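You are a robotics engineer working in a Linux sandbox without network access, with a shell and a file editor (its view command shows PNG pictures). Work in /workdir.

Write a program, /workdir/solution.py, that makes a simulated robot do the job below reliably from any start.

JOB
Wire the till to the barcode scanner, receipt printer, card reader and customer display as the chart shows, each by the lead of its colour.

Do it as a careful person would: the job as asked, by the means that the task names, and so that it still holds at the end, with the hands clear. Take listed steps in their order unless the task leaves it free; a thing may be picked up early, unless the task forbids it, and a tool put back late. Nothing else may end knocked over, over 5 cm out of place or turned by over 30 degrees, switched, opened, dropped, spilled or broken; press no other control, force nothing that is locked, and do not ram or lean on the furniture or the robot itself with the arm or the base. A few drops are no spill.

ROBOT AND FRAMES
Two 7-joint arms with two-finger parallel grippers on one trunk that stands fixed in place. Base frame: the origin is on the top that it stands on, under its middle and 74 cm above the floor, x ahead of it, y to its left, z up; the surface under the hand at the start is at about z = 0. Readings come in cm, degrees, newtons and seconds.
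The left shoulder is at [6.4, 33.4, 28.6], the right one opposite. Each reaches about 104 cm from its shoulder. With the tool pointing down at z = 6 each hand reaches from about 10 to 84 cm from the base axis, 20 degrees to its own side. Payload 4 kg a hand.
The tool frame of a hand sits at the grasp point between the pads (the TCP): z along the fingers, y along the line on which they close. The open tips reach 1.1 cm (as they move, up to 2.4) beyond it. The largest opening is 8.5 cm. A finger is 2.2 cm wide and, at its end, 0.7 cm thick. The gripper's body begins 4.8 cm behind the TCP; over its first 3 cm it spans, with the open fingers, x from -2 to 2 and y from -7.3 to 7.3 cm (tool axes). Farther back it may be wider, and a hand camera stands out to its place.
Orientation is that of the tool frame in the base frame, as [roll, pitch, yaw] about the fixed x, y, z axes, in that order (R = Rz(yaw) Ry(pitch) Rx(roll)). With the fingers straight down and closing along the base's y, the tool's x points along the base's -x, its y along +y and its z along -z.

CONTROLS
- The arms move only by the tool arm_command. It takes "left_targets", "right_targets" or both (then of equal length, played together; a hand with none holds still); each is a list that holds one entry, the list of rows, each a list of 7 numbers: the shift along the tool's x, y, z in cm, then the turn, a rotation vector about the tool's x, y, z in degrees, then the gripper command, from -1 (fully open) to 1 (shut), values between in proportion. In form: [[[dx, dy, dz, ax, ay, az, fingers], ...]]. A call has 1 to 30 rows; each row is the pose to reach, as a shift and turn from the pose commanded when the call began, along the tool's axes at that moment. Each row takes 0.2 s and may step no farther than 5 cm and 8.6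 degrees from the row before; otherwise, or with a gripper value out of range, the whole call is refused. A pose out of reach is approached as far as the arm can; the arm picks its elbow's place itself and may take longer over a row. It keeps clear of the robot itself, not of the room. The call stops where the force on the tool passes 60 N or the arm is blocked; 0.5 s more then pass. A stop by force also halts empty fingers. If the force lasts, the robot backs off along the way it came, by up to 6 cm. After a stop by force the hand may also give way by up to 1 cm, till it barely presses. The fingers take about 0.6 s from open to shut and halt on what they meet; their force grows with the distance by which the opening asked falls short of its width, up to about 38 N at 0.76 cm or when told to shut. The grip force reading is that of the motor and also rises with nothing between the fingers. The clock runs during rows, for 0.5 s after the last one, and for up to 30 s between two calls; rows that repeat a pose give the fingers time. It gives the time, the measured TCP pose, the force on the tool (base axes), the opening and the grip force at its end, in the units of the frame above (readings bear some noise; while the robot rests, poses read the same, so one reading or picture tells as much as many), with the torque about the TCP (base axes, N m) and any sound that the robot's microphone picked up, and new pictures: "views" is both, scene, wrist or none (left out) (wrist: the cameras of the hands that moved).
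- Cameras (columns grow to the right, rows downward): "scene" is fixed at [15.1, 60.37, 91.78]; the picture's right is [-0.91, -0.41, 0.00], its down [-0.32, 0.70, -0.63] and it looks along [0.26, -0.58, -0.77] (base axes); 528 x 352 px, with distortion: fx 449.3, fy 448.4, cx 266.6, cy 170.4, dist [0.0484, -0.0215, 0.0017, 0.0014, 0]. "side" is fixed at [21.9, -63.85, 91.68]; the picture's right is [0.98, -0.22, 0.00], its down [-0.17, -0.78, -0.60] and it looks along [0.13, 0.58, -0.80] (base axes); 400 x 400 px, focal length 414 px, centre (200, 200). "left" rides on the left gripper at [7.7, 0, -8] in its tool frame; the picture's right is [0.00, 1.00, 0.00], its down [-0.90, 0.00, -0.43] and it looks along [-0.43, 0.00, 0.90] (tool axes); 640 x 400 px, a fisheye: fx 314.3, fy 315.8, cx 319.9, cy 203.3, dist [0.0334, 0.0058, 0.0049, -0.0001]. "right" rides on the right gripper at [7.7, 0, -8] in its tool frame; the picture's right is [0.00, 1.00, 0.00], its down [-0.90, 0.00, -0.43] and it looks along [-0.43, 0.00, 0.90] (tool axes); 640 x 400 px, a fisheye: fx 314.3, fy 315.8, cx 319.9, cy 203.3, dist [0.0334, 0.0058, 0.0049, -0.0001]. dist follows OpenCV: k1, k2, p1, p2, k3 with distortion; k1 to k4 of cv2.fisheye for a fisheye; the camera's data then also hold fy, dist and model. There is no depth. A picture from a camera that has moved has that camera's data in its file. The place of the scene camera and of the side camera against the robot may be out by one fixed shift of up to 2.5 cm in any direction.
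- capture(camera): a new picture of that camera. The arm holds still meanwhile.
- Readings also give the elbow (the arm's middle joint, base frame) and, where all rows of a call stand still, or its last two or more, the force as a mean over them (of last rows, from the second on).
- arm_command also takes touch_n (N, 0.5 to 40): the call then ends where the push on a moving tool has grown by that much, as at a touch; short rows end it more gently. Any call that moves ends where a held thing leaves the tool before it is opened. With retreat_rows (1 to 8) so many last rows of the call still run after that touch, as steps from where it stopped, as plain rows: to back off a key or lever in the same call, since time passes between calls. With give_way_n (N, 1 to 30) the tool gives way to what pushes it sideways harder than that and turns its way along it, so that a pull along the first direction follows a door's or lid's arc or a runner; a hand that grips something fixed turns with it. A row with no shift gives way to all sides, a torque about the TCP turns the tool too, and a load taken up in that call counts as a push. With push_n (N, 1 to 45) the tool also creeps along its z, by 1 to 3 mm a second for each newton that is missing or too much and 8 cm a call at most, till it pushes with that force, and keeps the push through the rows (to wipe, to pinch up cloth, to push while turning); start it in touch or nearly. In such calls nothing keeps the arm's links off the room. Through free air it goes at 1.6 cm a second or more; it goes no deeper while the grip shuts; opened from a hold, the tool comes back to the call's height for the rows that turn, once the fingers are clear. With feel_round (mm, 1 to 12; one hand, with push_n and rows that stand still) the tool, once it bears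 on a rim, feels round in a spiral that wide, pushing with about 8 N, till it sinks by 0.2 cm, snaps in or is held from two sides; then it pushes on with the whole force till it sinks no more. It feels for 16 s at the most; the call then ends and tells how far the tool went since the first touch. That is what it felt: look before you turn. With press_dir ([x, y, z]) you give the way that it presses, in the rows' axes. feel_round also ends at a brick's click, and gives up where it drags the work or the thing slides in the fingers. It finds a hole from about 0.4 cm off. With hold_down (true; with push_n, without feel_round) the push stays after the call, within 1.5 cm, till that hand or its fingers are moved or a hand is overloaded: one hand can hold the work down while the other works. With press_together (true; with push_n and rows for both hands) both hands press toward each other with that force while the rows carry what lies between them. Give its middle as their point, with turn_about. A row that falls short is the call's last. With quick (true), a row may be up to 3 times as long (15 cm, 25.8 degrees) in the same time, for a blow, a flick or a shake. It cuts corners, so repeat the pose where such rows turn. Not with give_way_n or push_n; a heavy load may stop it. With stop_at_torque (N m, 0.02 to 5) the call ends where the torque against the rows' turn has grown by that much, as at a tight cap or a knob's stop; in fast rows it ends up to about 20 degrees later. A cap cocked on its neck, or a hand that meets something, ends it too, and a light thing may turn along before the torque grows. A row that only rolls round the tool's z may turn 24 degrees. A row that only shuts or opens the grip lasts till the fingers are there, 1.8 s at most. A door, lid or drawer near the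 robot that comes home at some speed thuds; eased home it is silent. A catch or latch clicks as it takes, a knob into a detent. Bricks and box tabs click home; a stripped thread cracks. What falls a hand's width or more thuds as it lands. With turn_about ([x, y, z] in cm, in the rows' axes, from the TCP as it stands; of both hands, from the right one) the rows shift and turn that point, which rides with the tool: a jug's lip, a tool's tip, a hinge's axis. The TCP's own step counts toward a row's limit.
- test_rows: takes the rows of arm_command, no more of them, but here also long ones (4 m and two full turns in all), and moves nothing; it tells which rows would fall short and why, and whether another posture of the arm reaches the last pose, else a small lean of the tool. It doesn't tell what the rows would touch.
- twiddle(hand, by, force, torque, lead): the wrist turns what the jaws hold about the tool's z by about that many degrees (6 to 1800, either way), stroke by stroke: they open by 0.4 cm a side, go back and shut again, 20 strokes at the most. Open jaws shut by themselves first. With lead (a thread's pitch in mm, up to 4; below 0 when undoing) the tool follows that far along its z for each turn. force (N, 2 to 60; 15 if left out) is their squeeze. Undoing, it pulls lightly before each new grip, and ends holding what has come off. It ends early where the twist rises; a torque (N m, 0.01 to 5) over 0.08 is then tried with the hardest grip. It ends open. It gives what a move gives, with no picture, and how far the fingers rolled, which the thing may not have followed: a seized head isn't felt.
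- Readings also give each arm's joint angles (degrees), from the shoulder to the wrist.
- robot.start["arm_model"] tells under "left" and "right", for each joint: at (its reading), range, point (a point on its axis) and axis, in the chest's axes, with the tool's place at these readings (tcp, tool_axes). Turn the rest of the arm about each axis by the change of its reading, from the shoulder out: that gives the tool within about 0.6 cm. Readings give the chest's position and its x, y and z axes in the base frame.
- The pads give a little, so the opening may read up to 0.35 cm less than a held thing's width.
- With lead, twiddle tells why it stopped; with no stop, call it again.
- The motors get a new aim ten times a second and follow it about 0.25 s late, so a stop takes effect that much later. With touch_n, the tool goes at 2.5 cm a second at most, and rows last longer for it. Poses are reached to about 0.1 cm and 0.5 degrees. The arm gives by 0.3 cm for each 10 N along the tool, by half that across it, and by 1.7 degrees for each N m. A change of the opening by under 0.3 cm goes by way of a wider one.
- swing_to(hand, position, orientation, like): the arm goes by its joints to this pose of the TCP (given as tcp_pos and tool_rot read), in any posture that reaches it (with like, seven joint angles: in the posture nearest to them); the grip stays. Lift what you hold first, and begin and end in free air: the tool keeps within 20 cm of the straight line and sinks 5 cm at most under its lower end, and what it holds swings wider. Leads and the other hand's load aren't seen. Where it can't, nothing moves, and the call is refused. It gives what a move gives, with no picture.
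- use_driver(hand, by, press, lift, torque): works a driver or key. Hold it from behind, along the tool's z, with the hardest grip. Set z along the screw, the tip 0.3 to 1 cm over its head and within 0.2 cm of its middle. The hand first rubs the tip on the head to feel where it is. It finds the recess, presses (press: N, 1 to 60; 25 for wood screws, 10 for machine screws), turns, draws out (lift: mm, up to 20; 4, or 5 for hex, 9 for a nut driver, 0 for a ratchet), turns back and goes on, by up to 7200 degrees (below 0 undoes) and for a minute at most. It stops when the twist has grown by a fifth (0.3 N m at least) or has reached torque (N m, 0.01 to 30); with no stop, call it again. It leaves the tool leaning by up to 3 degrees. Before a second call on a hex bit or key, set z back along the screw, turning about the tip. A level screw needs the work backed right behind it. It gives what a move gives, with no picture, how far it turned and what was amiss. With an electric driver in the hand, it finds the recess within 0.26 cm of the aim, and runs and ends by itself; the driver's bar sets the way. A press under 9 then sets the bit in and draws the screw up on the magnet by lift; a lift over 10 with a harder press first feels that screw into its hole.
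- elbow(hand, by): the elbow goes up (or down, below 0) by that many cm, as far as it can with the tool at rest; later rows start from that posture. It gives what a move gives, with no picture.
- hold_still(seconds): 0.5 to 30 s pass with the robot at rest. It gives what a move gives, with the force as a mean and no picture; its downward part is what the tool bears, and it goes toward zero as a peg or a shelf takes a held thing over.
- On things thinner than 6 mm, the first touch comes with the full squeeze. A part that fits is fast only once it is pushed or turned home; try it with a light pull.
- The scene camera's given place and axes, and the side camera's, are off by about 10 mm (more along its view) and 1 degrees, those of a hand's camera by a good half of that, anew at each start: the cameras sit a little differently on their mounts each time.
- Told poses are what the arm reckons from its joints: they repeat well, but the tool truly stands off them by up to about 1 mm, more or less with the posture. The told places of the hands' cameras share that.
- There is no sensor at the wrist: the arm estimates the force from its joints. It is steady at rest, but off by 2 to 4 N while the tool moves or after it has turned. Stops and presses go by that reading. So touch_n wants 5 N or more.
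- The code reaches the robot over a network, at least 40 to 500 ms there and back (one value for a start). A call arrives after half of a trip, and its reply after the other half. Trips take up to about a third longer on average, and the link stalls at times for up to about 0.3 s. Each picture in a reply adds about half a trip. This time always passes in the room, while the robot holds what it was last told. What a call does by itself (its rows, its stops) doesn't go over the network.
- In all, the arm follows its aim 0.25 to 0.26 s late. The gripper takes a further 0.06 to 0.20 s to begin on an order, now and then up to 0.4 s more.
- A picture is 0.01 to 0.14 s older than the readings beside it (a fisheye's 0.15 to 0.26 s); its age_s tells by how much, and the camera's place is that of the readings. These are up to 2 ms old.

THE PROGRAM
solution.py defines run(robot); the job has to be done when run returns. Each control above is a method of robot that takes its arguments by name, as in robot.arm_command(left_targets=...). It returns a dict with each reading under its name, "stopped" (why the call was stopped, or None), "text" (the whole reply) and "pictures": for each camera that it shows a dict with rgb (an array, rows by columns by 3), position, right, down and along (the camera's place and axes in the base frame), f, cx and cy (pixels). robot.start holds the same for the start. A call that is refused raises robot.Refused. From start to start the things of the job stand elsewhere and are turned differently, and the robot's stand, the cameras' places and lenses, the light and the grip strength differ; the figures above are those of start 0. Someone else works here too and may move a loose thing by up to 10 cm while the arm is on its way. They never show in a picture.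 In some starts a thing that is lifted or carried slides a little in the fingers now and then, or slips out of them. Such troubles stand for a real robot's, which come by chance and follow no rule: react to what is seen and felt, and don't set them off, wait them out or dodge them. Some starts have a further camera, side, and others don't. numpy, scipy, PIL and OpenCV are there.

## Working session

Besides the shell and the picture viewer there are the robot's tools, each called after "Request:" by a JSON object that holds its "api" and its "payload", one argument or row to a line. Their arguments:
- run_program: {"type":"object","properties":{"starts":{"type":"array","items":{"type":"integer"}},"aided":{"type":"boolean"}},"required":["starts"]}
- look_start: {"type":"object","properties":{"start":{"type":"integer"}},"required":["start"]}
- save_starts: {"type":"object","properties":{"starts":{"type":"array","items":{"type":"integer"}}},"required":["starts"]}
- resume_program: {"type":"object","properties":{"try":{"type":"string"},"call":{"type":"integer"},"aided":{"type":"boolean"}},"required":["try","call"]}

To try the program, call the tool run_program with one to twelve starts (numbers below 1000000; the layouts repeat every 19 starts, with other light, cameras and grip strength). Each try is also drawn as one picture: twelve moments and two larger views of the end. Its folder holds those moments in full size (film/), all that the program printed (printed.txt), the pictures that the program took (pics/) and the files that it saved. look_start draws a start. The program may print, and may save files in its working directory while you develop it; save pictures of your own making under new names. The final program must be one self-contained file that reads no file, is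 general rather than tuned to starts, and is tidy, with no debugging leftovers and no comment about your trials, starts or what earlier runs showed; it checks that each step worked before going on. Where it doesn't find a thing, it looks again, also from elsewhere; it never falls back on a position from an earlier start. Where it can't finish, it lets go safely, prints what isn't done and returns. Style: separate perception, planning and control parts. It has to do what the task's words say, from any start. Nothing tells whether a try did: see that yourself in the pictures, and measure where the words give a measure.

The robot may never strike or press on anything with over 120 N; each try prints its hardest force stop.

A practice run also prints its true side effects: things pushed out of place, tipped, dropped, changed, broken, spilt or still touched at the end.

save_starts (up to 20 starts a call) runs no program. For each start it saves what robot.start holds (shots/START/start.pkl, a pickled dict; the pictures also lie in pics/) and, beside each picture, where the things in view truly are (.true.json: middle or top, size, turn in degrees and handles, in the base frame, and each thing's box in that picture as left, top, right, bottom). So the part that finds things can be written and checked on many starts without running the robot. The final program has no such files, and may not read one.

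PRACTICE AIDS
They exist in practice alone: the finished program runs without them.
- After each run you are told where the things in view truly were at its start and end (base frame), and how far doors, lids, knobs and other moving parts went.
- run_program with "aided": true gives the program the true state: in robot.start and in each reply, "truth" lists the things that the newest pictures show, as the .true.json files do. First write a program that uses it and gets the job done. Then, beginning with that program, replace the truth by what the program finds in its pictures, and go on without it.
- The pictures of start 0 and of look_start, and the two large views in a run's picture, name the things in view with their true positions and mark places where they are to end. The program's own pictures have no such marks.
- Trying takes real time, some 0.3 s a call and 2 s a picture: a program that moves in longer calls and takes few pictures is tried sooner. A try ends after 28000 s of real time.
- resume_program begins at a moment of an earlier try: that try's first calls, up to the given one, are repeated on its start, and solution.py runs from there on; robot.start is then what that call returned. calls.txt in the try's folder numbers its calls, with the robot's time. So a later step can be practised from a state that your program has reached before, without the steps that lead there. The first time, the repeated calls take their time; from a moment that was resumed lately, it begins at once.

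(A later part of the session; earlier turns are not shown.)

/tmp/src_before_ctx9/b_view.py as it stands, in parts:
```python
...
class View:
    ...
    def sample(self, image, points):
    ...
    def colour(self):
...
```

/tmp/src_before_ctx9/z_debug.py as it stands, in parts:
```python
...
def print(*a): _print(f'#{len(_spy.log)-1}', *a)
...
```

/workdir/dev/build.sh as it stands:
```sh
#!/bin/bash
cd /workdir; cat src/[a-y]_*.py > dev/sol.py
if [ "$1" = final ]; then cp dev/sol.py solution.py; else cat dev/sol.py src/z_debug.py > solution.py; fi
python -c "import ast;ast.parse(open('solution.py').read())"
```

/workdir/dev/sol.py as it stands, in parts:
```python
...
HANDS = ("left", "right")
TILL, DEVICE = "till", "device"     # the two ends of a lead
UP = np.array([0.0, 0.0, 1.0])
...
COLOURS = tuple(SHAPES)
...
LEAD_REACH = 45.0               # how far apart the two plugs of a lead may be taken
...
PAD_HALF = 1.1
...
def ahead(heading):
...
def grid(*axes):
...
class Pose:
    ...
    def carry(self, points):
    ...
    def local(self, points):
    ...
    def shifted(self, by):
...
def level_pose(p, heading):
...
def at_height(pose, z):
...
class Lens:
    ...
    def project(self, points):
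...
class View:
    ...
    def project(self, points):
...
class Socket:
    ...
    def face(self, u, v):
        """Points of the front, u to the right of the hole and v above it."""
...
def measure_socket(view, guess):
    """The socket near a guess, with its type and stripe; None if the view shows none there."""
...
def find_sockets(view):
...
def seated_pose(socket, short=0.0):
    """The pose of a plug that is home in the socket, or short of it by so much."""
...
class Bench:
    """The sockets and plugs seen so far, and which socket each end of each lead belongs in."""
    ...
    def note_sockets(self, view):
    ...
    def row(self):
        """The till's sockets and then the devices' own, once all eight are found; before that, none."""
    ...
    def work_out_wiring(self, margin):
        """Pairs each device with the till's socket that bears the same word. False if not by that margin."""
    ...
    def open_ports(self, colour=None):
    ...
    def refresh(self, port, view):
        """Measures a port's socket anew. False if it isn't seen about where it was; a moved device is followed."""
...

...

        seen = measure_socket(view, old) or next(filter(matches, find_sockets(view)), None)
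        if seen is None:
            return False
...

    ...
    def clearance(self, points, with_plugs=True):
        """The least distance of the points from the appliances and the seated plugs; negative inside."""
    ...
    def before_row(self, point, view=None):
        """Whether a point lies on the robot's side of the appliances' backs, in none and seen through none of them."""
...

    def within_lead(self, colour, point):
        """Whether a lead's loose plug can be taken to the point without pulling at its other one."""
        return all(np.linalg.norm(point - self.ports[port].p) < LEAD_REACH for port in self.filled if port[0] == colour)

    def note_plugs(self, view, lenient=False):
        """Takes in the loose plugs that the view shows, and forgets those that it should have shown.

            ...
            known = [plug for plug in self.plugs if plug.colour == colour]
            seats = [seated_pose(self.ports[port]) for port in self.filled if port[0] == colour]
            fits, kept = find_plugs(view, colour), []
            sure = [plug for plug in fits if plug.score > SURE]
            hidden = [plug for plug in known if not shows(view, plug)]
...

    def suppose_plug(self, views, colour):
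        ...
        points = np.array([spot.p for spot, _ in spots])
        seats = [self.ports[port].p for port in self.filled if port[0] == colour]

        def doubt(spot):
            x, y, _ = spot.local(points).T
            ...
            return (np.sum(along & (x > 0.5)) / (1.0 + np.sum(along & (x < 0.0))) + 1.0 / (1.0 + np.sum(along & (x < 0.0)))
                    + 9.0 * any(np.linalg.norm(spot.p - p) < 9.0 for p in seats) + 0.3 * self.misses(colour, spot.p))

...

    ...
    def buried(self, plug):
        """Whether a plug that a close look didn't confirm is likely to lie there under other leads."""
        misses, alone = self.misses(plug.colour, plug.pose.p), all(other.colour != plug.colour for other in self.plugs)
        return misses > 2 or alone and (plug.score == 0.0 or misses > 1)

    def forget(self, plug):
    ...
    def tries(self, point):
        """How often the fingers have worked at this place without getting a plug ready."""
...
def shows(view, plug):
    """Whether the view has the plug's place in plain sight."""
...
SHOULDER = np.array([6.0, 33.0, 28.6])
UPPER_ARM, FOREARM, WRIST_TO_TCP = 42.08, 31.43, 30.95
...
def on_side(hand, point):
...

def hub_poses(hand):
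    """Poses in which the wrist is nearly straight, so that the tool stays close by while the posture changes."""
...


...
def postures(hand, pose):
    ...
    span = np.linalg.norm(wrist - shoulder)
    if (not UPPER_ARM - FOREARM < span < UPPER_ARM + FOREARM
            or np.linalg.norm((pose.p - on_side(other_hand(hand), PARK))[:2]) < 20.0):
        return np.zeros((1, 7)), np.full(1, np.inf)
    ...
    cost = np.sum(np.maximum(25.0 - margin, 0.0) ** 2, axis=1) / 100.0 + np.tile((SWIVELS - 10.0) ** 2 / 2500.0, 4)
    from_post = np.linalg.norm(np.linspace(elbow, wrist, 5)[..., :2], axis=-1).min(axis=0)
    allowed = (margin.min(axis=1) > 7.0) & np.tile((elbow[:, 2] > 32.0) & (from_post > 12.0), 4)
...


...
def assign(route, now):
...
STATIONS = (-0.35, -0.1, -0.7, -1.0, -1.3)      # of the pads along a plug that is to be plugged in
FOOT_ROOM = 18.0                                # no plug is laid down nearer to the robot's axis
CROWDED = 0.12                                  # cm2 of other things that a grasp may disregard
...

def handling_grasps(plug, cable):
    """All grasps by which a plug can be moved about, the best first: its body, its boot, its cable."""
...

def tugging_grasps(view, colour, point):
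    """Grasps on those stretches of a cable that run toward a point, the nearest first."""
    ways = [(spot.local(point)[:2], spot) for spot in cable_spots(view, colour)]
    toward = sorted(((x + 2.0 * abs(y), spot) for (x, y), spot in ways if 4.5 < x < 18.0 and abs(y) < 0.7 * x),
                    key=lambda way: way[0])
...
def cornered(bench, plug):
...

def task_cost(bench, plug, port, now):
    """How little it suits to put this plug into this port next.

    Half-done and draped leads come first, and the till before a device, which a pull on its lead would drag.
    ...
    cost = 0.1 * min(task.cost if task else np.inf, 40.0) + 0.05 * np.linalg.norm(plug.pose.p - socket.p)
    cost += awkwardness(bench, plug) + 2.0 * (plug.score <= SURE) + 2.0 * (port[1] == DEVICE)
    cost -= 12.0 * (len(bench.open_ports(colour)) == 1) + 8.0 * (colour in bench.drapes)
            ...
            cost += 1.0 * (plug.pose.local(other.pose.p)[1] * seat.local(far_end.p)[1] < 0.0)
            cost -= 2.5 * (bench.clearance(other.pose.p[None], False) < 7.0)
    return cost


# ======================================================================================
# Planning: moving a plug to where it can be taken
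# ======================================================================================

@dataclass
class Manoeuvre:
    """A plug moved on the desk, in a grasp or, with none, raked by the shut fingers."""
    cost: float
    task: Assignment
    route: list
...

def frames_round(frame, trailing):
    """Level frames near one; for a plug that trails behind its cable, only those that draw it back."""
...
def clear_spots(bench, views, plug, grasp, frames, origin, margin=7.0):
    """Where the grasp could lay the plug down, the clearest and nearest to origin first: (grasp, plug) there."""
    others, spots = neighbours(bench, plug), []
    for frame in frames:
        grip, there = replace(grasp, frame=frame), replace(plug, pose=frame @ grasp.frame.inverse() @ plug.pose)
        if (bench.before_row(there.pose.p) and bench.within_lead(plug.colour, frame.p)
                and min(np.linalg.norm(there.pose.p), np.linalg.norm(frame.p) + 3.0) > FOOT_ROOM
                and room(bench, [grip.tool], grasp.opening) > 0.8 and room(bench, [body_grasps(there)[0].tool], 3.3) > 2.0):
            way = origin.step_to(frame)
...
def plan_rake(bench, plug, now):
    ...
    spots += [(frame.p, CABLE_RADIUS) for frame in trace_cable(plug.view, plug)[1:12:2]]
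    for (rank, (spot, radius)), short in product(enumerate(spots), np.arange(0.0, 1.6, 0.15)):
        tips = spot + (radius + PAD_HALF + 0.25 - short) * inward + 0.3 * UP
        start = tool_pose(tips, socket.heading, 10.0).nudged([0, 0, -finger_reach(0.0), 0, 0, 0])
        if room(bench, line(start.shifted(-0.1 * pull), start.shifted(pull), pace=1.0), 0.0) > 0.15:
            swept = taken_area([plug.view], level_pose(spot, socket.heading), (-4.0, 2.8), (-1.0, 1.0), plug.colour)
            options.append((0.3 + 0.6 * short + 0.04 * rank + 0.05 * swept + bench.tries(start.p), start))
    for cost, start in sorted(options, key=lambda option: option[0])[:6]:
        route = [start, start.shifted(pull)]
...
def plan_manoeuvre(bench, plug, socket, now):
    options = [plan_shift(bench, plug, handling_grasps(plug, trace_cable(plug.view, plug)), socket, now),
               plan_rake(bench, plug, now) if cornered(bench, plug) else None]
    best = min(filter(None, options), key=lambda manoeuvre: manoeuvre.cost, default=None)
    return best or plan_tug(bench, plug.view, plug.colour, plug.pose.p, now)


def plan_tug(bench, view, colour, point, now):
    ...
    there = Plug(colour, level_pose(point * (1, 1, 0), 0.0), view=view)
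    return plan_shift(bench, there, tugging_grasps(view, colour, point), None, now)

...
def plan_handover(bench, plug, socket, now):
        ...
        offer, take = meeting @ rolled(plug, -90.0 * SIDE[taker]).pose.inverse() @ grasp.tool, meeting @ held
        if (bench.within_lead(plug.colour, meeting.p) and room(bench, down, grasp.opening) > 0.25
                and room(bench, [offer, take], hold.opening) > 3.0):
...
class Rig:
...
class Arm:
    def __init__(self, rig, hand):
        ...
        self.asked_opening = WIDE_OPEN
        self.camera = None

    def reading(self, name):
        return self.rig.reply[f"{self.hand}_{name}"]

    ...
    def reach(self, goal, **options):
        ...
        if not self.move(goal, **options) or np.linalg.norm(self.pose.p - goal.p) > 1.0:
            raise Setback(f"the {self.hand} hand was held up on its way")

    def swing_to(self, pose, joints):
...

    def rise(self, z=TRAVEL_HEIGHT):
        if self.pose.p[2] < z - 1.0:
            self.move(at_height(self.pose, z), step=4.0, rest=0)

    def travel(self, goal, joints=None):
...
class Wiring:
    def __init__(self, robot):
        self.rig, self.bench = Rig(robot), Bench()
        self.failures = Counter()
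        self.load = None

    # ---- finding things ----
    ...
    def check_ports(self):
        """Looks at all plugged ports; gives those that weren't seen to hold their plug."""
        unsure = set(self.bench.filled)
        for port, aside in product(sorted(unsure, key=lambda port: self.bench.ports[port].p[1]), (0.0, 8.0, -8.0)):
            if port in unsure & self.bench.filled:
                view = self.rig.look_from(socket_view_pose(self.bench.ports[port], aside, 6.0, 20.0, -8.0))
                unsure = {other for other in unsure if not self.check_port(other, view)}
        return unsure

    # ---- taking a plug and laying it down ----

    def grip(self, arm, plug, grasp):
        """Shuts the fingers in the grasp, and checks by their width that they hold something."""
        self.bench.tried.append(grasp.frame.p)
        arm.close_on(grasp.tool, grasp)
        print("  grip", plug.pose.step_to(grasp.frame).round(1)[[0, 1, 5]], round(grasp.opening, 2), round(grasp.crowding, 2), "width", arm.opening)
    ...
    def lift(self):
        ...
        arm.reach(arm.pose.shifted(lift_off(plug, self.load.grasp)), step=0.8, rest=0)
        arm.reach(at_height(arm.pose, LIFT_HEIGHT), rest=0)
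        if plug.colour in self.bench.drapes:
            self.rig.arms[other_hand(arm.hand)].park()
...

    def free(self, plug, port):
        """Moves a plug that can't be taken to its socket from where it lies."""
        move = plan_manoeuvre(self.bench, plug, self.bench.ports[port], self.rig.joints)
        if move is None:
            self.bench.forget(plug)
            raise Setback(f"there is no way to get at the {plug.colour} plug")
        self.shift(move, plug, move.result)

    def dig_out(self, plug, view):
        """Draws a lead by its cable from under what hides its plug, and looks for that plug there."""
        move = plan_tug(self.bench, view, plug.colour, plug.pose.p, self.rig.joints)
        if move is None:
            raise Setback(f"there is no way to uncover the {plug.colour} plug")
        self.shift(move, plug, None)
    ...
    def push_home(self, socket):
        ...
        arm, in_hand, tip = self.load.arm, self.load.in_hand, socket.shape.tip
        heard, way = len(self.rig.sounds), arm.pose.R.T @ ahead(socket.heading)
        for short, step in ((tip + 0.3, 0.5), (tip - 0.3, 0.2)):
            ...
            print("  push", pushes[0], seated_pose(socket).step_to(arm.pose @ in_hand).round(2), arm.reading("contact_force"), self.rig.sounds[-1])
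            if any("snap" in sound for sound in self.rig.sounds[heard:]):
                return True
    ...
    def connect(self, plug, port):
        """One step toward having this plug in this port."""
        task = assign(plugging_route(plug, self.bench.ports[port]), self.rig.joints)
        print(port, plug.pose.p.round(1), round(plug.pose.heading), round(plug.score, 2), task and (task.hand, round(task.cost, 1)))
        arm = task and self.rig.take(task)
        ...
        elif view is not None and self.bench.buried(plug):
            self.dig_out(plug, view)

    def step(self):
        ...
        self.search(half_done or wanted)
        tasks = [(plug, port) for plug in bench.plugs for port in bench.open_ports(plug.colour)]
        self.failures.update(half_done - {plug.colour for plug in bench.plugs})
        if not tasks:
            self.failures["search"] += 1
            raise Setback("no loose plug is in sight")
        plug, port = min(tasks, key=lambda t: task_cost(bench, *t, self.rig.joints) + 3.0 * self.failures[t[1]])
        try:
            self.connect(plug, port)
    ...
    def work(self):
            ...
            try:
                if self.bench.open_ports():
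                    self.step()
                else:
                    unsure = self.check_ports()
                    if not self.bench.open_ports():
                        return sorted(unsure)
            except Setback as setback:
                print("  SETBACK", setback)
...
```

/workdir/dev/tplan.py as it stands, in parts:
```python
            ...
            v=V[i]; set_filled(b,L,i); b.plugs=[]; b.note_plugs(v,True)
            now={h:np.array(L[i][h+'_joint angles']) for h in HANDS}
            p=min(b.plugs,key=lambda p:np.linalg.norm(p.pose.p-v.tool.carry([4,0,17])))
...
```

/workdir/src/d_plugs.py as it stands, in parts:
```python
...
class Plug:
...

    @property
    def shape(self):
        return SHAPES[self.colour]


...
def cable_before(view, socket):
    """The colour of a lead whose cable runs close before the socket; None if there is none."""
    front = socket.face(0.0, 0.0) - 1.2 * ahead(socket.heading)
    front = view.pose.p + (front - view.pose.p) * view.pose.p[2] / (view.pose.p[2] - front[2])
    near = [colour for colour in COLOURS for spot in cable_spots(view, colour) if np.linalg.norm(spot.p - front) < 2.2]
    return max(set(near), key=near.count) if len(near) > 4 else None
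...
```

```bash
cd /workdir; python - <<'E'
def edit(name, *pairs):
    p='src/'+name+'.py'; s=open(p).read()
    for a,b in pairs:
        assert s.count(a)==1,(name,a,s.count(a))
        s=s.replace(a,b)
    open(p,'w').write(s)

edit('f_kinematics',
('''def hub_poses(hand):''','''def from_feet(point):
    """How far a point is from the nearer of the two columns that the arms stand on."""
    return min(np.linalg.norm((point - on_side(hand, SHOULDER))[:2]) for hand in HANDS)


def hub_poses(hand):'''),
('''    if (not UPPER_ARM - FOREARM < span < UPPER_ARM + FOREARM
''','''    if (not UPPER_ARM - FOREARM < span < UPPER_ARM + FOREARM or from_feet(pose.p) < 14.5
'''),
('''    from_post = np''','''    cost += max(span - 70.0, 0.0) ** 2 / 4.0
    from_post = np'''))

edit('h_arms',
('''    @property
    def joints(self):
        return {hand: arm.joints for hand, arm in self.arms.items()}
''','''    def heard(self, word):
        return sum(sound.count(word) for sound in self.sounds)

    @property
    def joints(self):
        return {hand: arm.joints for hand, arm in self.arms.items()}

    def able_at(self, point):
        """The joint angles of those arms that weren't held up near the point more than once."""
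        able = {hand: arm.joints for hand, arm in self.arms.items()
                if sum(np.linalg.norm((place - point)[:2]) < 6.0 for place in arm.held_up) < 2}
        return able or self.joints
'''),
('''        self.camera = None

''','''        self.camera = None
        self.held_up = []       # the places that it didn't get to

'''),
('''> 1.0:
            raise Setback(f"the {self.hand} hand was held up''','''> 1.0:
            self.held_up.append(goal.p)
            raise Setback(f"the {self.hand} hand was held up'''),
('''    def rise(self, z=TRAVEL_HEIGHT):
        if self.pose.p[2] < z - 1.0:
            self.move(at_height(self.pose, z), step=4.0, rest=0)
''','''    def rise(self, z=TRAVEL_HEIGHT, step=4.0):
        """Straight up to a height; an arm at full stretch then draws in toward its shoulder to get there."""
        for share in (0.0, 0.1):
            if self.pose.p[2] < z - 1.0:
                inward = on_side(self.hand, SHOULDER) - self.pose.p
                self.move(at_height(self.pose.shifted(share * inward), z), step=step, rest=0)
'''))

edit('e_bench',
('''        seen = measure_socket(view, old) or next(filter(matches, find_sockets(view)), None)
''','''        guesses = (replace(old, p=old.p + by * ahead(old.heading)) for by in (0.0, 0.5, -0.5, 1.0, -1.0))
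        seen = (next(filter(None, (measure_socket(view, guess) for guess in guesses)), None)
                or next(filter(matches, find_sockets(view)), None))
'''),
('''    def within_lead(self, colour, point):
        """Whether a lead's loose plug can be taken to the point without pulling at its other one."""
        return all(np.linalg.norm(point - self.ports[port].p) < LEAD_REACH for port in self.filled if port[0] == colour)
''','''    def seats(self, colour):
        """The poses of a lead's plugs that are home."""
        return [seated_pose(self.ports[port]) for port in self.filled if port[0] == colour]

    def span(self, colour, point):
        """How much of a lead it takes to get from its seated plugs to the point."""
        return sum(np.linalg.norm(point - seat.p) for seat in self.seats(colour))
'''),
('''            seats = [seated_pose(self.ports[port]) for port in self.filled if port[0] == colour]
            fits, kept = find_plugs(view, colour), []
''','''            seats, fits, kept = self.seats(colour), find_plugs(view, colour), []
'''),
('''        seats = [self.ports[port].p for port in self.filled if port[0] == colour]

''','''
'''),
('''9.0 * any(np.linalg.norm(spot.p - p) < 9.0 for p in seats) + 0.3''','''9.0 * (0.0 < self.span(colour, spot.p) < 8.0) + 0.3'''),
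('''        misses, alone = self.misses(plug.colour, plug.pose.p), all(other.colour != plug.colour for other in self.plugs)
        return misses > 2 or alone and (plug.score == 0.0 or misses > 1)
''','''        misses, others = self.misses(plug.colour, plug.pose.p), [p for p in self.plugs if p.colour == plug.colour]
        if any(other.score > SURE and np.linalg.norm(other.pose.p - plug.pose.p) < 5.0 for other in others):
            return False
        return misses > 2 or not others and (plug.score == 0.0 or misses > 1)
'''))

edit('g_grasps',
('''FOOT_ROOM = 18.0                                # no plug is laid down nearer to the robot's axis''',
 '''FOOT_ROOM = 18.0                                # no plug is laid down nearer to the robot's columns'''),
('''def tugging_grasps(view, colour, point):
    """Grasps on those stretches of a cable that run toward a point, the nearest first."""
    ways = [(spot.local(point)[:2], spot) for spot in cable_spots(view, colour)]
''','''def tugging_grasps(bench, view, colour, point):
    """Grasps on those stretches of a cable that run toward a point and to no seated plug, the nearest first."""
    anchored = [frame.p for seat in bench.seats(colour)
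                for frame in trace_cable(view, Plug(colour, replace(seat, p=view.on_desk(seat.p))), length=25.0)]
    ways = [(spot.local(point)[:2], spot) for spot in cable_spots(view, colour)
            if all(np.linalg.norm(spot.p - p) > 0.8 for p in anchored)]
'''),
('''tugging_grasps(view, colour, point), None''','''tugging_grasps(bench, view, colour, point), None'''),
('''def task_cost(bench, plug, port, now):
    """How little it suits to put this plug into this port next.
''','''def task_cost(bench, plug, port, now):
    """How little it suits to put this plug into this port next, apart from how it lies.
'''),
('''    cost += awkwardness(bench, plug) + 2.0 * (plug''','''    cost += 2.0 * (plug'''),
('''            cost -= 2.5 * (bench.clearance(other.pose.p[None], False) < 7.0)
    return cost
''','''            cost -= 2.5 * (bench.clearance(other.pose.p[None], False) < 7.0)
    return cost


def next_task(bench, failures, now):
    """The plug and the port to go on with; None if no plug is known for any open port."""
    options = []
    for plug in (plug for plug in bench.plugs if bench.open_ports(plug.colour)):
        trouble = awkwardness(bench, plug)
        options += [(trouble + task_cost(bench, plug, port, now) + 3.0 * failures[port], (plug, port))
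                    for port in bench.open_ports(plug.colour)]
    return min(options, key=lambda option: option[0])[1] if options else None
'''),
('''    others, spots = neighbours(bench, plug), []
    for frame in frames:
''','''    others, spots = neighbours(bench, plug), []
    around = grasp.frame.carry(grid(np.arange(-6.0, 3.0, 0.2), np.arange(-3.0, 3.0, 0.2), [0.3]))
    dragged = [colour for colour in COLOURS if plug.view.sample(plug.view.colour[colour], around).max() > 0.8]
    reach = {colour: max(LEAD_REACH, bench.span(colour, grasp.frame.p)) for colour in {plug.colour, *dragged}}
    for frame in frames:
'''),
('''        if (bench.before_row(there.pose.p) and bench.within_lead(plug.colour, frame.p)
                and min(np.linalg.norm(there.pose.p), np.linalg.norm(frame.p) + 3.0) > FOOT_ROOM
''','''        if (bench.before_row(there.pose.p) and all(bench.span(colour, frame.p) <= reach[colour] for colour in reach)
                and min(np.linalg.norm(there.pose.p), np.linalg.norm(frame.p) + 3.0, from_feet(there.pose.p)) > FOOT_ROOM
'''),
('''        if (bench.within_lead(plug.colour, meeting.p) and''','''        if (bench.span(plug.colour, meeting.p) < LEAD_REACH and'''),
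('''    for (rank, (spot, radius)), short in product(enumerate(spots), np.arange(0.0, 1.6, 0.15)):
        tips = spot + (radius + PAD_HALF + 0.25 - short) * inward + 0.3 * UP
''','''    sides = plug.pose.carry(grid(np.linspace(-0.5, 0.5, 11), [-0.5, 0.5], [0.0]) * (plug.shape.length, plug.shape.width, 0))
    for (rank, (spot, radius)), short in product(enumerate(spots), np.arange(0.0, 1.6, 0.15)):
        x, y, _ = level_pose(spot, socket.heading).local(sides).T
        tips = spot + (np.max(x[np.abs(y) < 0.8], initial=radius) + PAD_HALF + 0.25 - short) * inward + 0.3 * UP
'''),
('''            options.append((0.3 + 0.6 * short + 0.04 * rank + 0.05 * swept + bench.tries(start.p), start))
''','''            worn = bench.tries(start.p) + 0.3 * bench.shifts[plug.colour]
            options.append((0.3 + 0.6 * short + 0.04 * rank + 0.05 * swept + worn, start))
'''),
('''    options = [plan_shift(bench, plug, handling_grasps(plug, trace_cable(plug.view, plug)), socket, now),
               plan_rake(bench, plug, now) if cornered(bench, plug) else None]
    best = min(filter(None, options), key=lambda manoeuvre: manoeuvre.cost, default=None)
    return best or plan_tug(bench, plug.view, plug.colour, plug.pose.p, now)
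''','''    best = cheapest(plan_shift(bench, plug, handling_grasps(plug, trace_cable(plug.view, plug)), socket, now),
                    plan_rake(bench, plug, now) if cornered(bench, plug) else None)
    return best or plan_tug(bench, plug.view, plug.colour, plug.pose.p, now)
'''),
('''def frames_round(frame, trailing):''','''def cheapest(*manoeuvres):
    return min(filter(None, manoeuvres), key=lambda manoeuvre: manoeuvre.cost, default=None)


def frames_round(frame, trailing):'''))

edit('d_plugs',
('''    front = socket.face(0.0, 0.0) - 1.2 * ahead(socket.heading)
    front = view.pose.p + (front - view.pose.p) * view.pose.p[2] / (view.pose.p[2] - front[2])
''','''    front = view.on_desk(socket.p - 1.2 * ahead(socket.heading))
'''))

edit('i_job',
('''        self.failures = Counter()
''','''        self.failures = Counter()
        self.pops = 0           # how many plugs had been heard to come out at the last check
'''),
('''        """Looks at all plugged ports; gives those that weren't seen to hold their plug."""
        unsure = set(self.bench.filled)
''','''        """Looks at all plugged ports; gives those that weren't seen to hold their plug.

        These count as empty where as many plugs were heard to come out.
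        """
        unsure, self.pops = set(self.bench.filled), self.rig.heard("pop")
'''),
('''                unsure = {other for other in unsure if not self.check_port(other, view)}
        return unsure
''','''                unsure = {other for other in unsure if not self.check_port(other, view)}
        if len(unsure & self.bench.filled) <= self.plugs_lost():
            self.bench.filled -= unsure
        return unsure

    def plugs_lost(self):
        """How many more ports count as filled than plugs were heard to go in and stay."""
        return len(self.bench.filled) - self.rig.heard("snap") + self.rig.heard("pop")
'''),
('''        arm.reach(at_height(arm.pose, LIFT_HEIGHT), rest=0)
''','''        arm.rise(LIFT_HEIGHT, step=2.0)
'''),
('''        """Moves a plug that can't be taken to its socket from where it lies."""
        move = plan_manoeuvre(self.bench, plug, self.bench.ports[port], self.rig.joints)
        if move is None:
''','''        """Moves a plug that can't be taken to its socket from where it lies; a view from aside shows more cable."""
        socket = self.bench.ports[port]
        move = plan_manoeuvre(self.bench, plug, socket, self.rig.able_at(plug.pose.p))
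        if move is None or move.cost > 0.55:
            seen = self.look_again(plug, self.rig.look_from(*overhead_poses(plug)[1:]))
            print("  aside", move and move.cost, seen is not None)
            move = cheapest(move, seen and plan_manoeuvre(self.bench, seen, socket, self.rig.able_at(plug.pose.p)))
        if not self.worth_it(move, port):
'''),
('''    def free(self, plug, port):''','''    def worth_it(self, move, port):
        """Whether to risk a manoeuvre; a poor one is taken only after the port has been put off."""
        return move is not None and move.cost < 2.0 + self.failures[port]

    def free(self, plug, port):'''),
('''    def dig_out(self, plug, view):''','''    def dig_out(self, plug, port, view):'''),
('''plug.pose.p, self.rig.joints)
        if move is None:
            raise Setback(f"there is no way to uncover''','''plug.pose.p, self.rig.joints)
        if not self.worth_it(move, port):
            raise Setback(f"there is no way to uncover'''),
('''self.dig_out(plug, view)''','''self.dig_out(plug, port, view)'''),
('''            if move is None:
                return
            self.shift(move, Plug(''','''            if move is None or move.cost > 2.0:
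                return
            self.shift(move, Plug('''),
('''        heard, way = len(self.rig.sounds), arm''','''        snaps, way = self.rig.heard("snap"), arm'''),
('''            if any("snap" in sound for sound in self.rig.sounds[heard:]):''','''            if self.rig.heard("snap") > snaps:'''),
('''self.bench.ports[port]), self.rig.joints)
        print(port''','''self.bench.ports[port]), self.rig.able_at(plug.pose.p))
        print(port'''),
('''        tasks = [(plug, port) for plug in bench.plugs for port in bench.open_ports(plug.colour)]
        self.failures.update(half_done - {plug.colour for plug in bench.plugs})
        if not tasks:
''','''        self.failures.update(half_done - {plug.colour for plug in bench.plugs})
        task = next_task(bench, self.failures, self.rig.joints)
        if task is None:
'''),
('''        plug, port = min(tasks, key=lambda t: task_cost(bench, *t, self.rig.joints) + 3.0 * self.failures[t[1]])
''','''        plug, port = task
'''),
('''                if self.bench.open_ports():
                    self.step()
                else:
                    unsure = self.check_ports()
                    if not self.bench.open_ports():
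                        return sorted(unsure)
''','''                if not self.bench.open_ports() or self.rig.heard("pop") > self.pops and self.plugs_lost() > 0:
                    unsure = self.check_ports()
                    if not self.bench.open_ports():
                        return sorted(unsure)
                self.step()
'''))
E
sed -n '/^class View/,$p' src/b_view.py; grep -n "class Plug" -A16 src/d_plugs.py
```

```text
class View:
    """A hand camera's picture, with the camera's true place in the base frame."""

    def __init__(self, picture, camera, opening):
        self.rgb = np.asarray(picture["rgb"], np.float32)
        self.camera, self.opening = camera, opening
        self.tool = told_camera(picture) @ camera.told.inverse()
        self.pose = self.tool @ camera.true

    def project(self, points):
        return self.camera.lens.project(self.pose.local(points))

    def rays(self, uv):
        return self.camera.lens.rays(uv) @ self.pose.R.T

    def sample(self, image, points):
        return remap(image, self.project(points))

    def distance(self, point):
        return float(np.linalg.norm(point - self.pose.p))

    def sees(self, points):
        return self.sample(self.free, points) > 0.99

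    def plane(self, z, reach, pitch):
        """A square grid of points at one height, round the place under the camera."""
        span = np.arange(-reach, reach, pitch)
        return (grid(span, span, [z]) + self.pose.p * (1, 1, 0)).reshape(len(span), len(span), 3)

    @cached_property
    def chroma(self):
        return log_chroma(self.rgb) - self.camera.desk.astype(np.float32)

    @cached_property
    def colour(self):
        return colourfulness(self.chroma)

    @cached_property
    def any_colour(self):
        return np.max(list(self.colour.values()), axis=0)

    @cached_property
    def near_colour(self):
        """Each colour's map widened over its blurred fringe."""
        return {name: cv2.dilate(image, np.ones((3, 3))) for name, image in self.colour.items()}

    @cached_property
    def depth_inside(self):
        """For each colour, how many pixels deep inside a patch of that colour each pixel lies."""
        return {name: cv2.distanceTransform((image * self.free > 0.4).astype(np.uint8), cv2.DIST_L2, 5)
                for name, image in self.colour.items()}

    @cached_property
    def things(self):
        """Over 0.5 where the picture shows anything but the desk: lead colours and greys."""
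        desk = self.camera.desk.astype(np.float32)
        return np.maximum(self.any_colour, 0.75 * (self.chroma @ -desk) / (desk @ desk))

    @cached_property
    def light(self):
        return np.log(self.rgb.mean(axis=2) + 8.0)

    @cached_property
    def free(self):
        """1 where the picture shows the room, 0 where it shows the hand's own fingers."""
        mask = np.zeros(self.rgb.shape[:2], np.uint8)
        mask[2:-2, 2:-2] = 1
        half, tip = self.opening / 2, finger_reach(self.opening)
        boxes = [((-1.1, 1.1), (half, half + 0.8), (tip - 3.8, tip)),
                 ((-0.8, 0.8), (half + 0.7, half + 1.5), (tip - 3.8, tip - 0.2)),
                 ((-1.4, 1.4), (half + 0.15, half + 3.5), (tip - 5.2, tip - 3.3)),
                 ((-2.0, 2.0), (min(half, 1.0) + 0.3, 7.3), (-8.0, tip - 5.6))]
        for (xs, ys, zs), side in product(boxes, (-1, 1)):
            corners = grid(np.linspace(*xs, 3), side * np.linspace(*ys, 5), np.linspace(*zs, 3))
            uv = self.camera.lens.project(self.camera.true.local(corners))
            cv2.fillConvexPoly(mask, cv2.convexHull(np.round(uv * 16).astype(np.int32)), 0, shift=4)
        return mask.astype(np.float32)


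def find_edges(image, uv, normals, reach):
    """Along each normal, the offset of the strongest fall of the image, and its steepness."""
    steps = np.arange(-reach, reach + 0.01, 0.5)
    profile = remap(image, uv[:, None] + steps[None, :, None] * normals[:, None])
    fall = -ndimage.gaussian_filter1d(profile, 1.5, axis=1, order=1, mode="nearest") * 2.0
    best = np.argmax((fall * (1.0 - 0.4 * np.abs(steps) / reach))[:, 1:-1], axis=1) + 1
    a, b, c = (fall[np.arange(len(uv)), best + k] for k in (-1, 0, 1))
    between = np.clip(0.5 * (a - c) / np.minimum(a - 2 * b + c, -1e-9), -1.0, 1.0)
    return steps[best] + 0.5 * between, b


# ======================================================================================
# Perception: where the hand cameras sit, from the edges of the open fingers
# ======================================================================================

# Edges of the open finger on the tool's +y side: from, to, and the way from light to dark.
FINGER_EDGES = (((-1.1, 4.335, -2.0), (-1.1, 4.335, 0.8), (0, 1, 0)),
                ((-0.6, 4.285, 1.08), (0.6, 4.28, 1.08), (0, 1, 0)),
                ((1.1, 4.31, 0.87), (1.1, 4.42, 0.87), (0, 0, -1)),
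                ((1.1, 4.49, -2.3), (1.1, 4.49, 0.6), (0, -1, 0)),
                ((1.1, 5.02, -2.3), (1.1, 5.02, -1.1), (0, 1, 0)))


def finger_edge_points():
    """Points on both fingers' edges, with the edges' directions and their dark sides."""
    parts = []
    for (a, b, dark), side in product(FINGER_EDGES, (-1, 1)):
        a, b, dark = (np.array(v, float) * (1, side, 1) for v in (a, b, dark))
        count = max(6, int(8 * np.linalg.norm(b - a)))
        parts.append(np.stack(np.broadcast_arrays(np.linspace(a, b, count), b - a, dark)))
    return np.concatenate(parts, axis=1)


def calibrate_camera(shots):
    """The Camera from (picture, tool pose) pairs taken with the fingers wide open; None if unsure."""
    pictures = [picture for picture, _ in shots]
    lens = Lens(pictures[0])
    mounts = [tool.inverse() @ told_camera(picture) for picture, tool in shots]
    told = Pose(np.mean([m.p for m in mounts], axis=0),
                Rotation.from_matrix([m.R for m in mounts]).mean().as_matrix())
    light = np.mean([np.log(p["rgb"].mean(axis=2) + 8.0) for p in pictures], axis=0).astype(np.float32)
    points, along, dark = finger_edge_points()

    def image_edges(step):
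        mount = told.nudged(step)
        uv, uv_along, uv_dark = (lens.project(mount.local(points + 0.01 * d)) for d in (0.0, along, dark))
        normals = (uv_along - uv)[:, ::-1] * (1, -1)
        normals *= np.sign(np.sum(normals * (uv_dark - uv), axis=1))[:, None]
        return uv, normals / np.linalg.norm(normals, axis=1)[:, None]

    step = np.zeros(6)
    for span, pitch, sigma in ((2.2, 0.2, 2.5), (0.3, 0.06, 1.3)):
        shifts = step[:3] + grid(*[np.arange(-span, span + 0.01, pitch)] * 3)
        uv = lens.project(told.local(points[::2])[None] - shifts[:, None])
        normals = image_edges(step)[1][::2] * sigma
        soft = blur(light, sigma)
        fall = remap(soft, uv - normals) - remap(soft, uv + normals)
        step[:3] = shifts[np.argmax(np.tanh(fall / 0.2).mean(axis=1))]
    spread = np.array([1.0, 1.0, 1.0, 0.25, 0.25, 0.25])
    for reach in (5.0, 3.0, 2.0):
        uv, normals = image_edges(step)
        offsets, steepness = find_edges(light, uv, normals, reach)
        found, weight = uv + offsets[:, None] * normals, np.clip(steepness / 0.06, 0.0, 1.0)

        def misses(s):
            return np.sum((lens.project(told.nudged(s).local(points)) - found) * normals, axis=1)

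        step = least_squares(lambda s: np.r_[misses(s) * weight, 0.4 * s / spread], step,
                             loss="soft_l1", f_scale=0.4).x
    if np.mean((np.abs(misses(step)) < 0.8) & (weight > 0.5)) < 0.6:
        return None
    return Camera(lens, told, told.nudged(step), desk_chroma(pictures))

7:class Plug:
8-    """A plug: the pose of its body's middle, x toward the tip and z through a broad side."""
9-    colour: str
10-    pose: Pose
11-    score: float = 0.0          # how well its outline fits the pictures, up to 1
12-    view: View = None           # the first of those pictures
13-    twin: Pose = None           # the lead's other plug, if it lies so close that their outlines merge
14-
15-    @property
16-    def shape(self):
17-        return SHAPES[self.colour]
18-
19-
20-def prism(xs, widths, heights, is_round):
21-    """The corners of a box or a cone between two stations of the x axis."""
22-    angles = np.linspace(0.0, 2 * np.pi, 12, endpoint=False)
23-    section = np.column_stack([np.cos(angles), np.sin(angles)]) * 1.02 if is_round else grid([-1, 1], [-1, 1])
--
64:class PlugPatch:
65-    """The pixels of one view round a plug, to be explained by the plug's outline."""
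66-
67-    def __init__(self, view, plug, margin=0.7):
68-        self.view, self.shape = view, plug.shape
69-        self.distance = view.distance(plug.pose.p)
70-        axis = (plug.pose.p - view.pose.p) / self.distance
71-        across = np.cross(axis, view.pose.R[:, 1])
72-        across /= np.linalg.norm(across)
73-        self.axes = np.column_stack([across, np.cross(axis, across), axis])
74-        self.pixel = self.distance / view.camera.lens.f[0]
75-        stride = max(1, round(0.06 / self.pixel))
76-        span = np.arange(-4.5, 4.5, stride * self.pixel) / self.pixel
77-        pixels = np.round(view.project(plug.pose.p)) + np.round(grid(span, span))
78-        points = self.flatten(view.rays(pixels))
79-        half = self.shape.length / 2
80-        zone = prism((-half - BOOT[0] + margin - 0.1, half + self.shape.tip - margin),
```

```bash
cd /workdir; cat > dev/ed.py <<'E'
def edit(name, *pairs):
    p='/workdir/src/'+name+'.py'; s=open(p).read()
    for a,b in pairs:
        assert s.count(a)==1,(name,a,s.count(a))
        s=s.replace(a,b)
    open(p,'w').write(s)
E
python - <<'E'
import sys; sys.path.insert(0,'dev')
from ed import edit
edit('b_view',('''    def sees(self, points):''','''    def on_desk(self, point):
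        """The place on the desk that lies behind a point, as the camera sees it."""
        return self.pose.p + (point - self.pose.p) * self.pose.p[2] / (self.pose.p[2] - point[2])

    def sees(self, points):'''))
edit('a_head',('''LEAD_REACH = 45.0               # how far apart the two plugs of a lead may be taken
''','''LEAD_REACH = 45.0               # how far apart the two plugs of a lead may be taken
NEARLY_TAUT = 53.0              # how much of a lead can be drawn straight without a pull on its plugs
'''))
edit('g_grasps',
('''    reach = {colour: max(LEAD_REACH, bench.span(colour, grasp.frame.p)) for colour in {plug.colour, *dragged}}
    for frame in frames:
''','''
    def strain(colour, frame, limit):
        return max(bench.span(colour, frame.p) - max(limit, bench.span(colour, grasp.frame.p)), 0.0)

    for frame in frames:
'''),
('''all(bench.span(colour, frame.p) <= reach[colour] for colour in reach)''','''not strain(plug.colour, frame, LEAD_REACH)'''),
('''                    + 0.12 * np.linalg.norm(way[:3])''','''                    + 2.0 * sum(strain(colour, frame, NEARLY_TAUT) for colour in dragged)
                    + 0.12 * np.linalg.norm(way[:3])'''))
E
dev/build.sh; cat > /tmp/t.py <<'E'
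import sys; sys.path.insert(0,'dev')
from util import *
from tplan import bench_for,set_filled
import sol; sol.print=lambda *a:None
# false "empty socket" with multi-start refresh on seated plugs
for run in sys.argv[1:]:
    L,V=allviews(run); b=Bench()
    for i,v in V.items():
        if i>0 and not b.ports: b.note_sockets(v); b.row() and b.work_out_wiring(0.4)
    n=fp=0; base=dict(b.ports)
    for i,v in V.items():
        if v.pose.p[2]<20: continue
        from tdet import true_plugs
        for c,p,t in true_plugs(L[i]):
            if abs(p[2]-2.8)<0.15 and abs(t['tilt']-90)<3:
                port=min([(c,TILL),(c,DEVICE)],key=lambda q:np.linalg.norm(base[q].p-p)); s=base[port]
                if np.linalg.norm(s.p-p)>6: continue
                s=replace(s,p=p*(1,1,0)+2.8*UP+1.3*ahead(s.heading))
                if not shows(v,Plug(c,seated_pose(s))): continue
                n+=1
                r=[by for by in (0,.5,-.5,1,-1) if measure_socket(v,replace(s,p=s.p+by*ahead(s.heading)))]
                if r: fp+=1; print('  FP',run,i,port,r)
    print(run,n,fp,flush=True)
E
timeout 560 python /tmp/t.py 20s59 20s68 20s89 20s63 20s58
```

```text
20s59 53 0
20s68 91 0
20s89 77 0
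20s63 50 0
20s58 70 0
```

```bash
cd /workdir; cat > /tmp/t2.py <<'E'
import sys; sys.path.insert(0,'dev')
from util import *
from tplan import bench_for,set_filled,draw_grasp,draw_plug
import sol; sol.print=lambda *a:None
ims=[]
def show(v,m,tag):
    im=cv2.resize((255*(v.rgb[...,::-1]/255)**.8).astype(np.uint8),None,fx=1,fy=1,interpolation=cv2.INTER_CUBIC)
    if m and m.grasp: draw_grasp(im,v,m.grasp,(255,255,0),1)
    if m: draw_plug(im,v,m.result,(255,0,255),1)
    im=im[::-1,::-1].copy(); cv2.putText(im,tag,(5,18),0,0.6,(0,255,255),2); ims.append(im)
    print(tag,m and (round(m.cost,2),m.grasp is not None,m.route[0].p.round(1),m.route[-1].p.round(1),m.task.hand))
L,V=allviews('20s59'); b=bench_for(L,V,37)
s=b.ports['green',TILL]; b.ports['green',TILL]=replace(s,p=np.array([37.66,7.79,2.83]))
for i in (406,411,413):
    old=b.ports['green',TILL]; print(i,b.refresh(('green',TILL),V[i]),b.ports['green',TILL].p.round(2)); b.ports['green',TILL]=old
for i in (141,161,184,195):
    v=V[i]; set_filled(b,L,i); b.plugs=[]; b.note_plugs(v,True); now={h:np.array(L[i][h+'_joint angles']) for h in HANDS}
    p=[p for p in b.plugs if p.colour=='green']
    if p: show(v,plan_manoeuvre(b,p[0],b.ports['green',DEVICE],now),f'59#{i}')
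    else: show(v,plan_tug(b,v,'green',np.array([42.4,12.9,0.6]),now),f'59#{i} tug')
L,V=allviews('20s68'); b=bench_for(L,V,37)
for i in (334,351):
    v=V[i]; set_filled(b,L,i); b.plugs=[]; b.note_plugs(v,True); now={h:np.array(L[i][h+'_joint angles']) for h in HANDS}
    p=[p for p in b.plugs if p.colour=='blue'][0]
    print(b.filled, assign(plugging_route(p,b.ports['blue',DEVICE]),now) is not None)
    show(v,plan_manoeuvre(b,p,b.ports['blue',DEVICE],now),f'68#{i}')
montage(ims,2)
E
python /tmp/t2.py
```

```text
406 True [38.09  7.46  2.8 ]
411 True [38.07  7.46  2.8 ]
413 True [38.09  7.48  2.8 ]
59#141 (np.float64(0.67), False, array([43.8, 15.7,  2.6]), array([39.7, 19.9,  2.6]), 'right')
59#161 None
59#184 (0.04, True, array([39.2, 24.5,  2.4]), array([43. , 25.6,  2.4]), 'left')
59#195 (np.float64(0.67), True, array([52.8, 28.6,  2.4]), array([56.8, 35.5,  2.4]), 'left')
{('green', 'till'), ('blue', 'till'), ('green', 'device'), ('yellow', 'till'), ('red', 'till'), ('yellow', 'device'), ('red', 'device')} True
68#334 (np.float64(0.92), True, array([23.1, 29.5,  2.8]), array([26.3, 31.9,  2.8]), 'right')
{('green', 'till'), ('blue', 'till'), ('green', 'device'), ('yellow', 'till'), ('red', 'till'), ('yellow', 'device'), ('red', 'device')} False
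68#351 None
```

View /tmp/a.png

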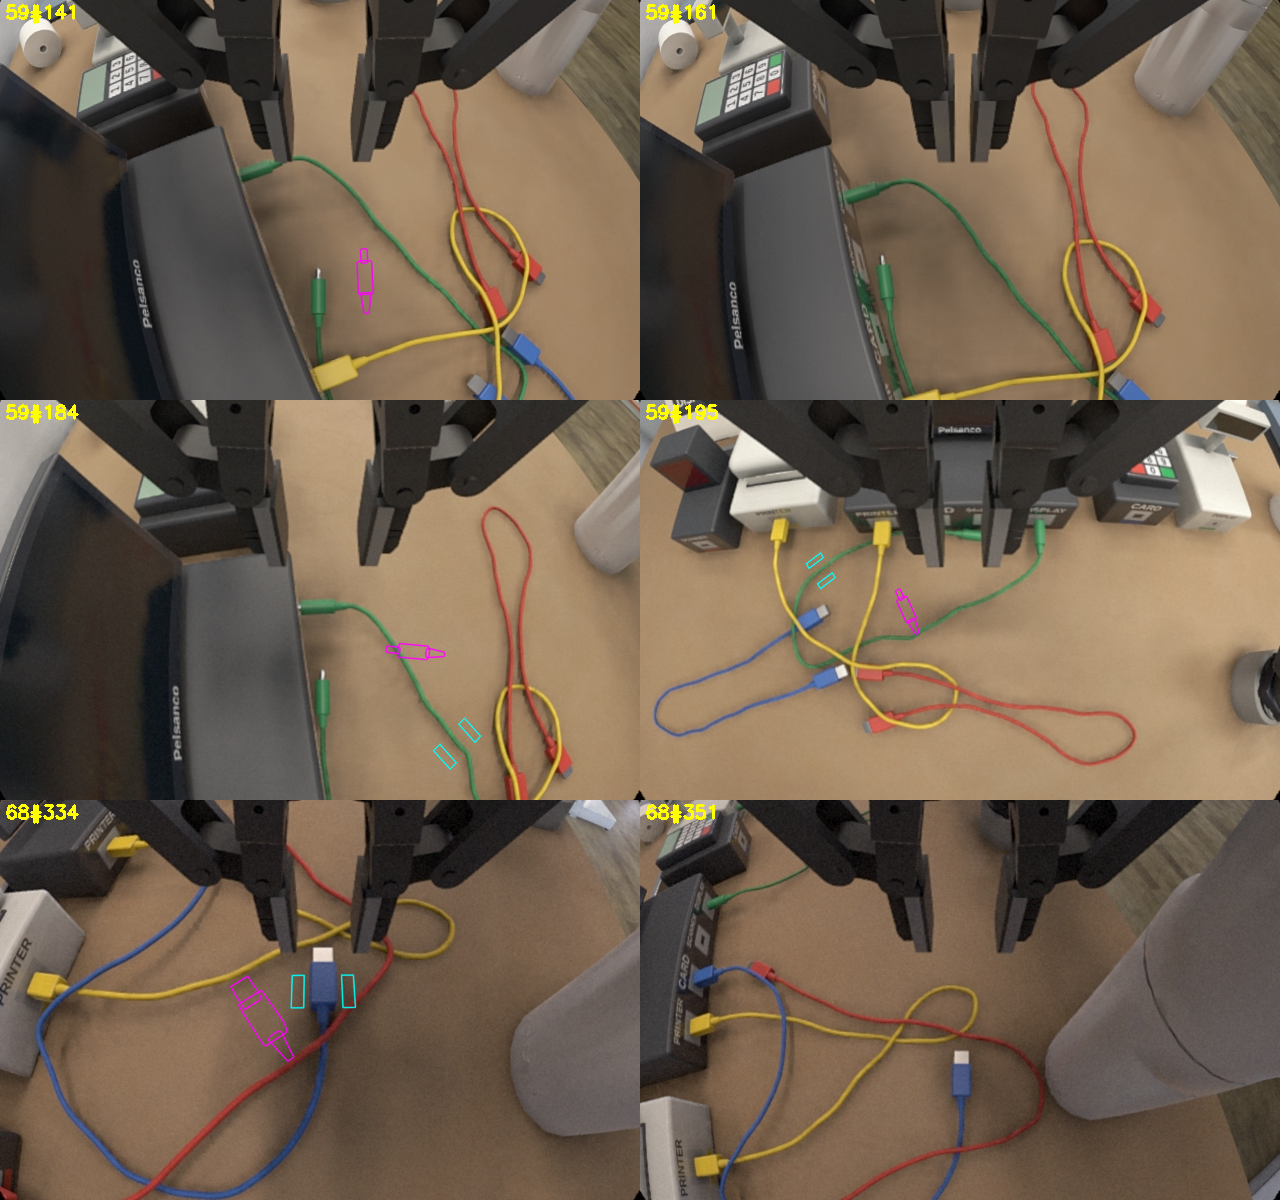

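```bash
cd /workdir; cat > /tmp/t2.py <<'E'
import sys; sys.path.insert(0,'dev')
from util import *
from tplan import bench_for,set_filled,draw_grasp,draw_plug
import sol; sol.print=lambda *a:None
L,V=allviews('20s59'); b=bench_for(L,V,37)
s=b.ports['green',TILL]; b.ports['green',TILL]=replace(s,p=np.array([37.66,7.79,2.83]))
ims=[]
for i in (161,184,195,199):
    v=V[i]; set_filled(b,L,i); im=v.rgb[...,::-1].astype(np.uint8).copy()
    for c in ('green','yellow'):
      for seat in b.seats(c):
        P=Plug(c, replace(seat, p=v.on_desk(seat.p)))
        fr=trace_cable(v,P,length=25.0); print(i,c,len(fr)); draw_plug(im,v,P,(255,0,255),1)
        for f in fr: cv2.circle(im,tuple(np.round(v.project(f.p)).astype(int)),2,(255,0,255),-1)
    ims.append(im[::-1,::-1])
montage(ims,2)
E
python /tmp/t2.py
```

```text
161 green 50
161 yellow 50
161 yellow 0
184 green 0
184 yellow 0
184 yellow 0
195 green 50
195 yellow 50
195 yellow 50
199 green 0
199 yellow 0
199 yellow 0
```

View /tmp/a.png

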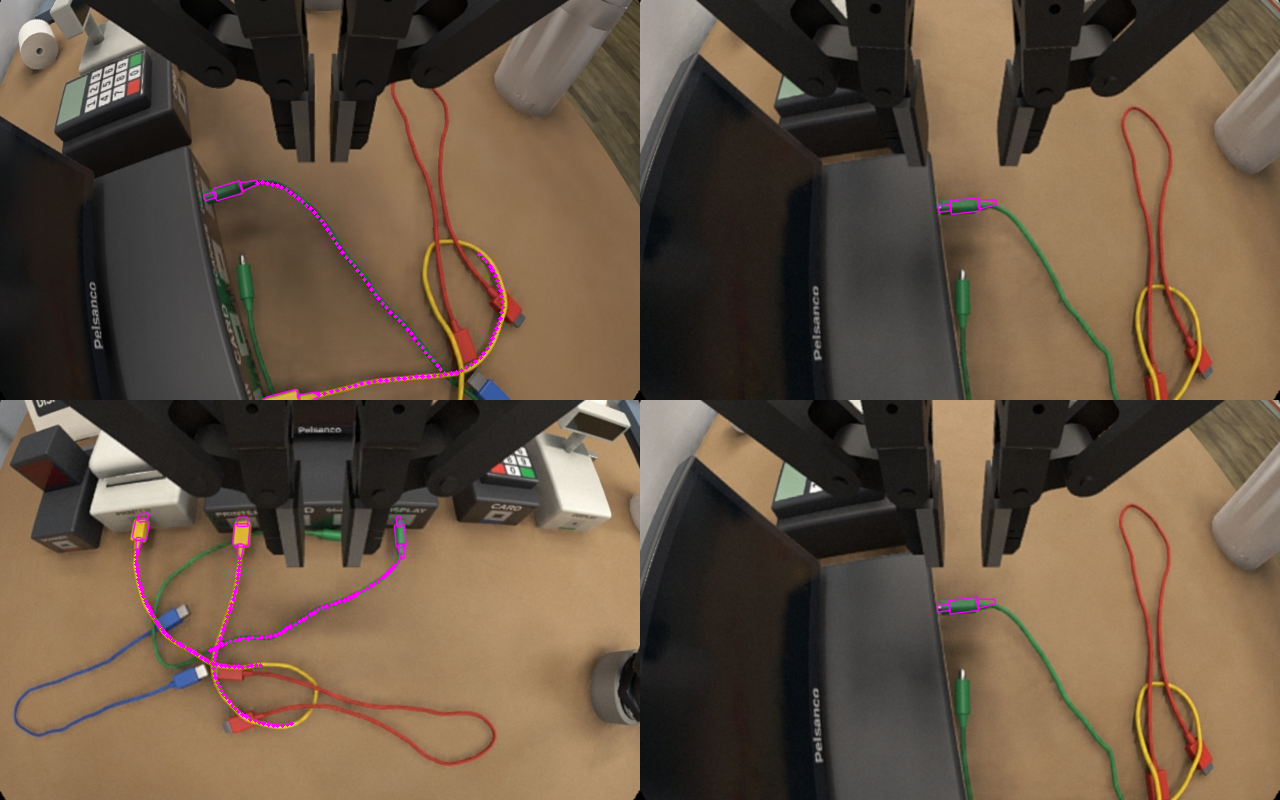

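```bash
cd /workdir; python - <<'E'
import sys; sys.path.insert(0,'dev')
from ed import edit
edit('g_grasps',('''    anchored = [frame.p for seat in bench.seats(colour)
                for frame in trace_cable(view, Plug(colour, replace(seat, p=view.on_desk(seat.p))), length=25.0)]
''','''    starts = [level_pose(view.on_desk(seat.carry((1.0, 0.0, 0.0))), seat.heading) for seat in bench.seats(colour)]
    anchored = [frame.p for start in starts for frame in trace_cable(view, Plug(colour, start), length=25.0)]
'''))
from util import *
from tdet import true_plugs
L=slim('20s59')
for i in (139,141,161,182,184,195,199,220,228):
    print(i,[(p.round(2),t['tilt']) for c,p,t in true_plugs(L[i]) if c=='green' and p[2]>2],[t['centre'] for t in L[i]['truth'] if t['name']=='till'])
E
dev/build.sh; sed -i 's/P=Plug(c, replace(seat, p=v.on_desk(seat.p)))/P=Plug(c, level_pose(v.on_desk(seat.carry((1.0,0,0))),seat.heading))/' /tmp/t2.py; python /tmp/t2.py
```

```text
139 [(array([37.1,  8.2,  2.8]), 90)] [[48.8, 8.9, 9.7]]
141 [(array([37.1,  8.2,  2.8]), 90)] [[48.8, 8.9, 9.7]]
161 [(array([37.1,  8.2,  2.8]), 90)] [[48.8, 8.9, 9.7]]
182 [(array([37.1,  8.5,  2.8]), 91)] [[48.8, 8.9, 9.7]]
184 [(array([37.1,  8.5,  2.8]), 91)] [[48.8, 8.9, 9.7]]
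195 [(array([37. ,  8.6,  2.8]), 91)] [[48.8, 8.9, 9.7]]
199 [(array([37. ,  8.6,  2.8]), 91)] [[48.8, 8.9, 9.7]]
220 [(array([37. ,  8.8,  2.7]), 91)] [[48.8, 8.9, 9.7]]
228 [(array([37. ,  8.8,  2.7]), 91)] [[48.8, 8.9, 9.7]]
161 green 50
161 yellow 50
161 yellow 0
184 green 43
184 yellow 0
184 yellow 0
195 green 50
195 yellow 50
195 yellow 50
199 green 44
199 yellow 0
199 yellow 0
```

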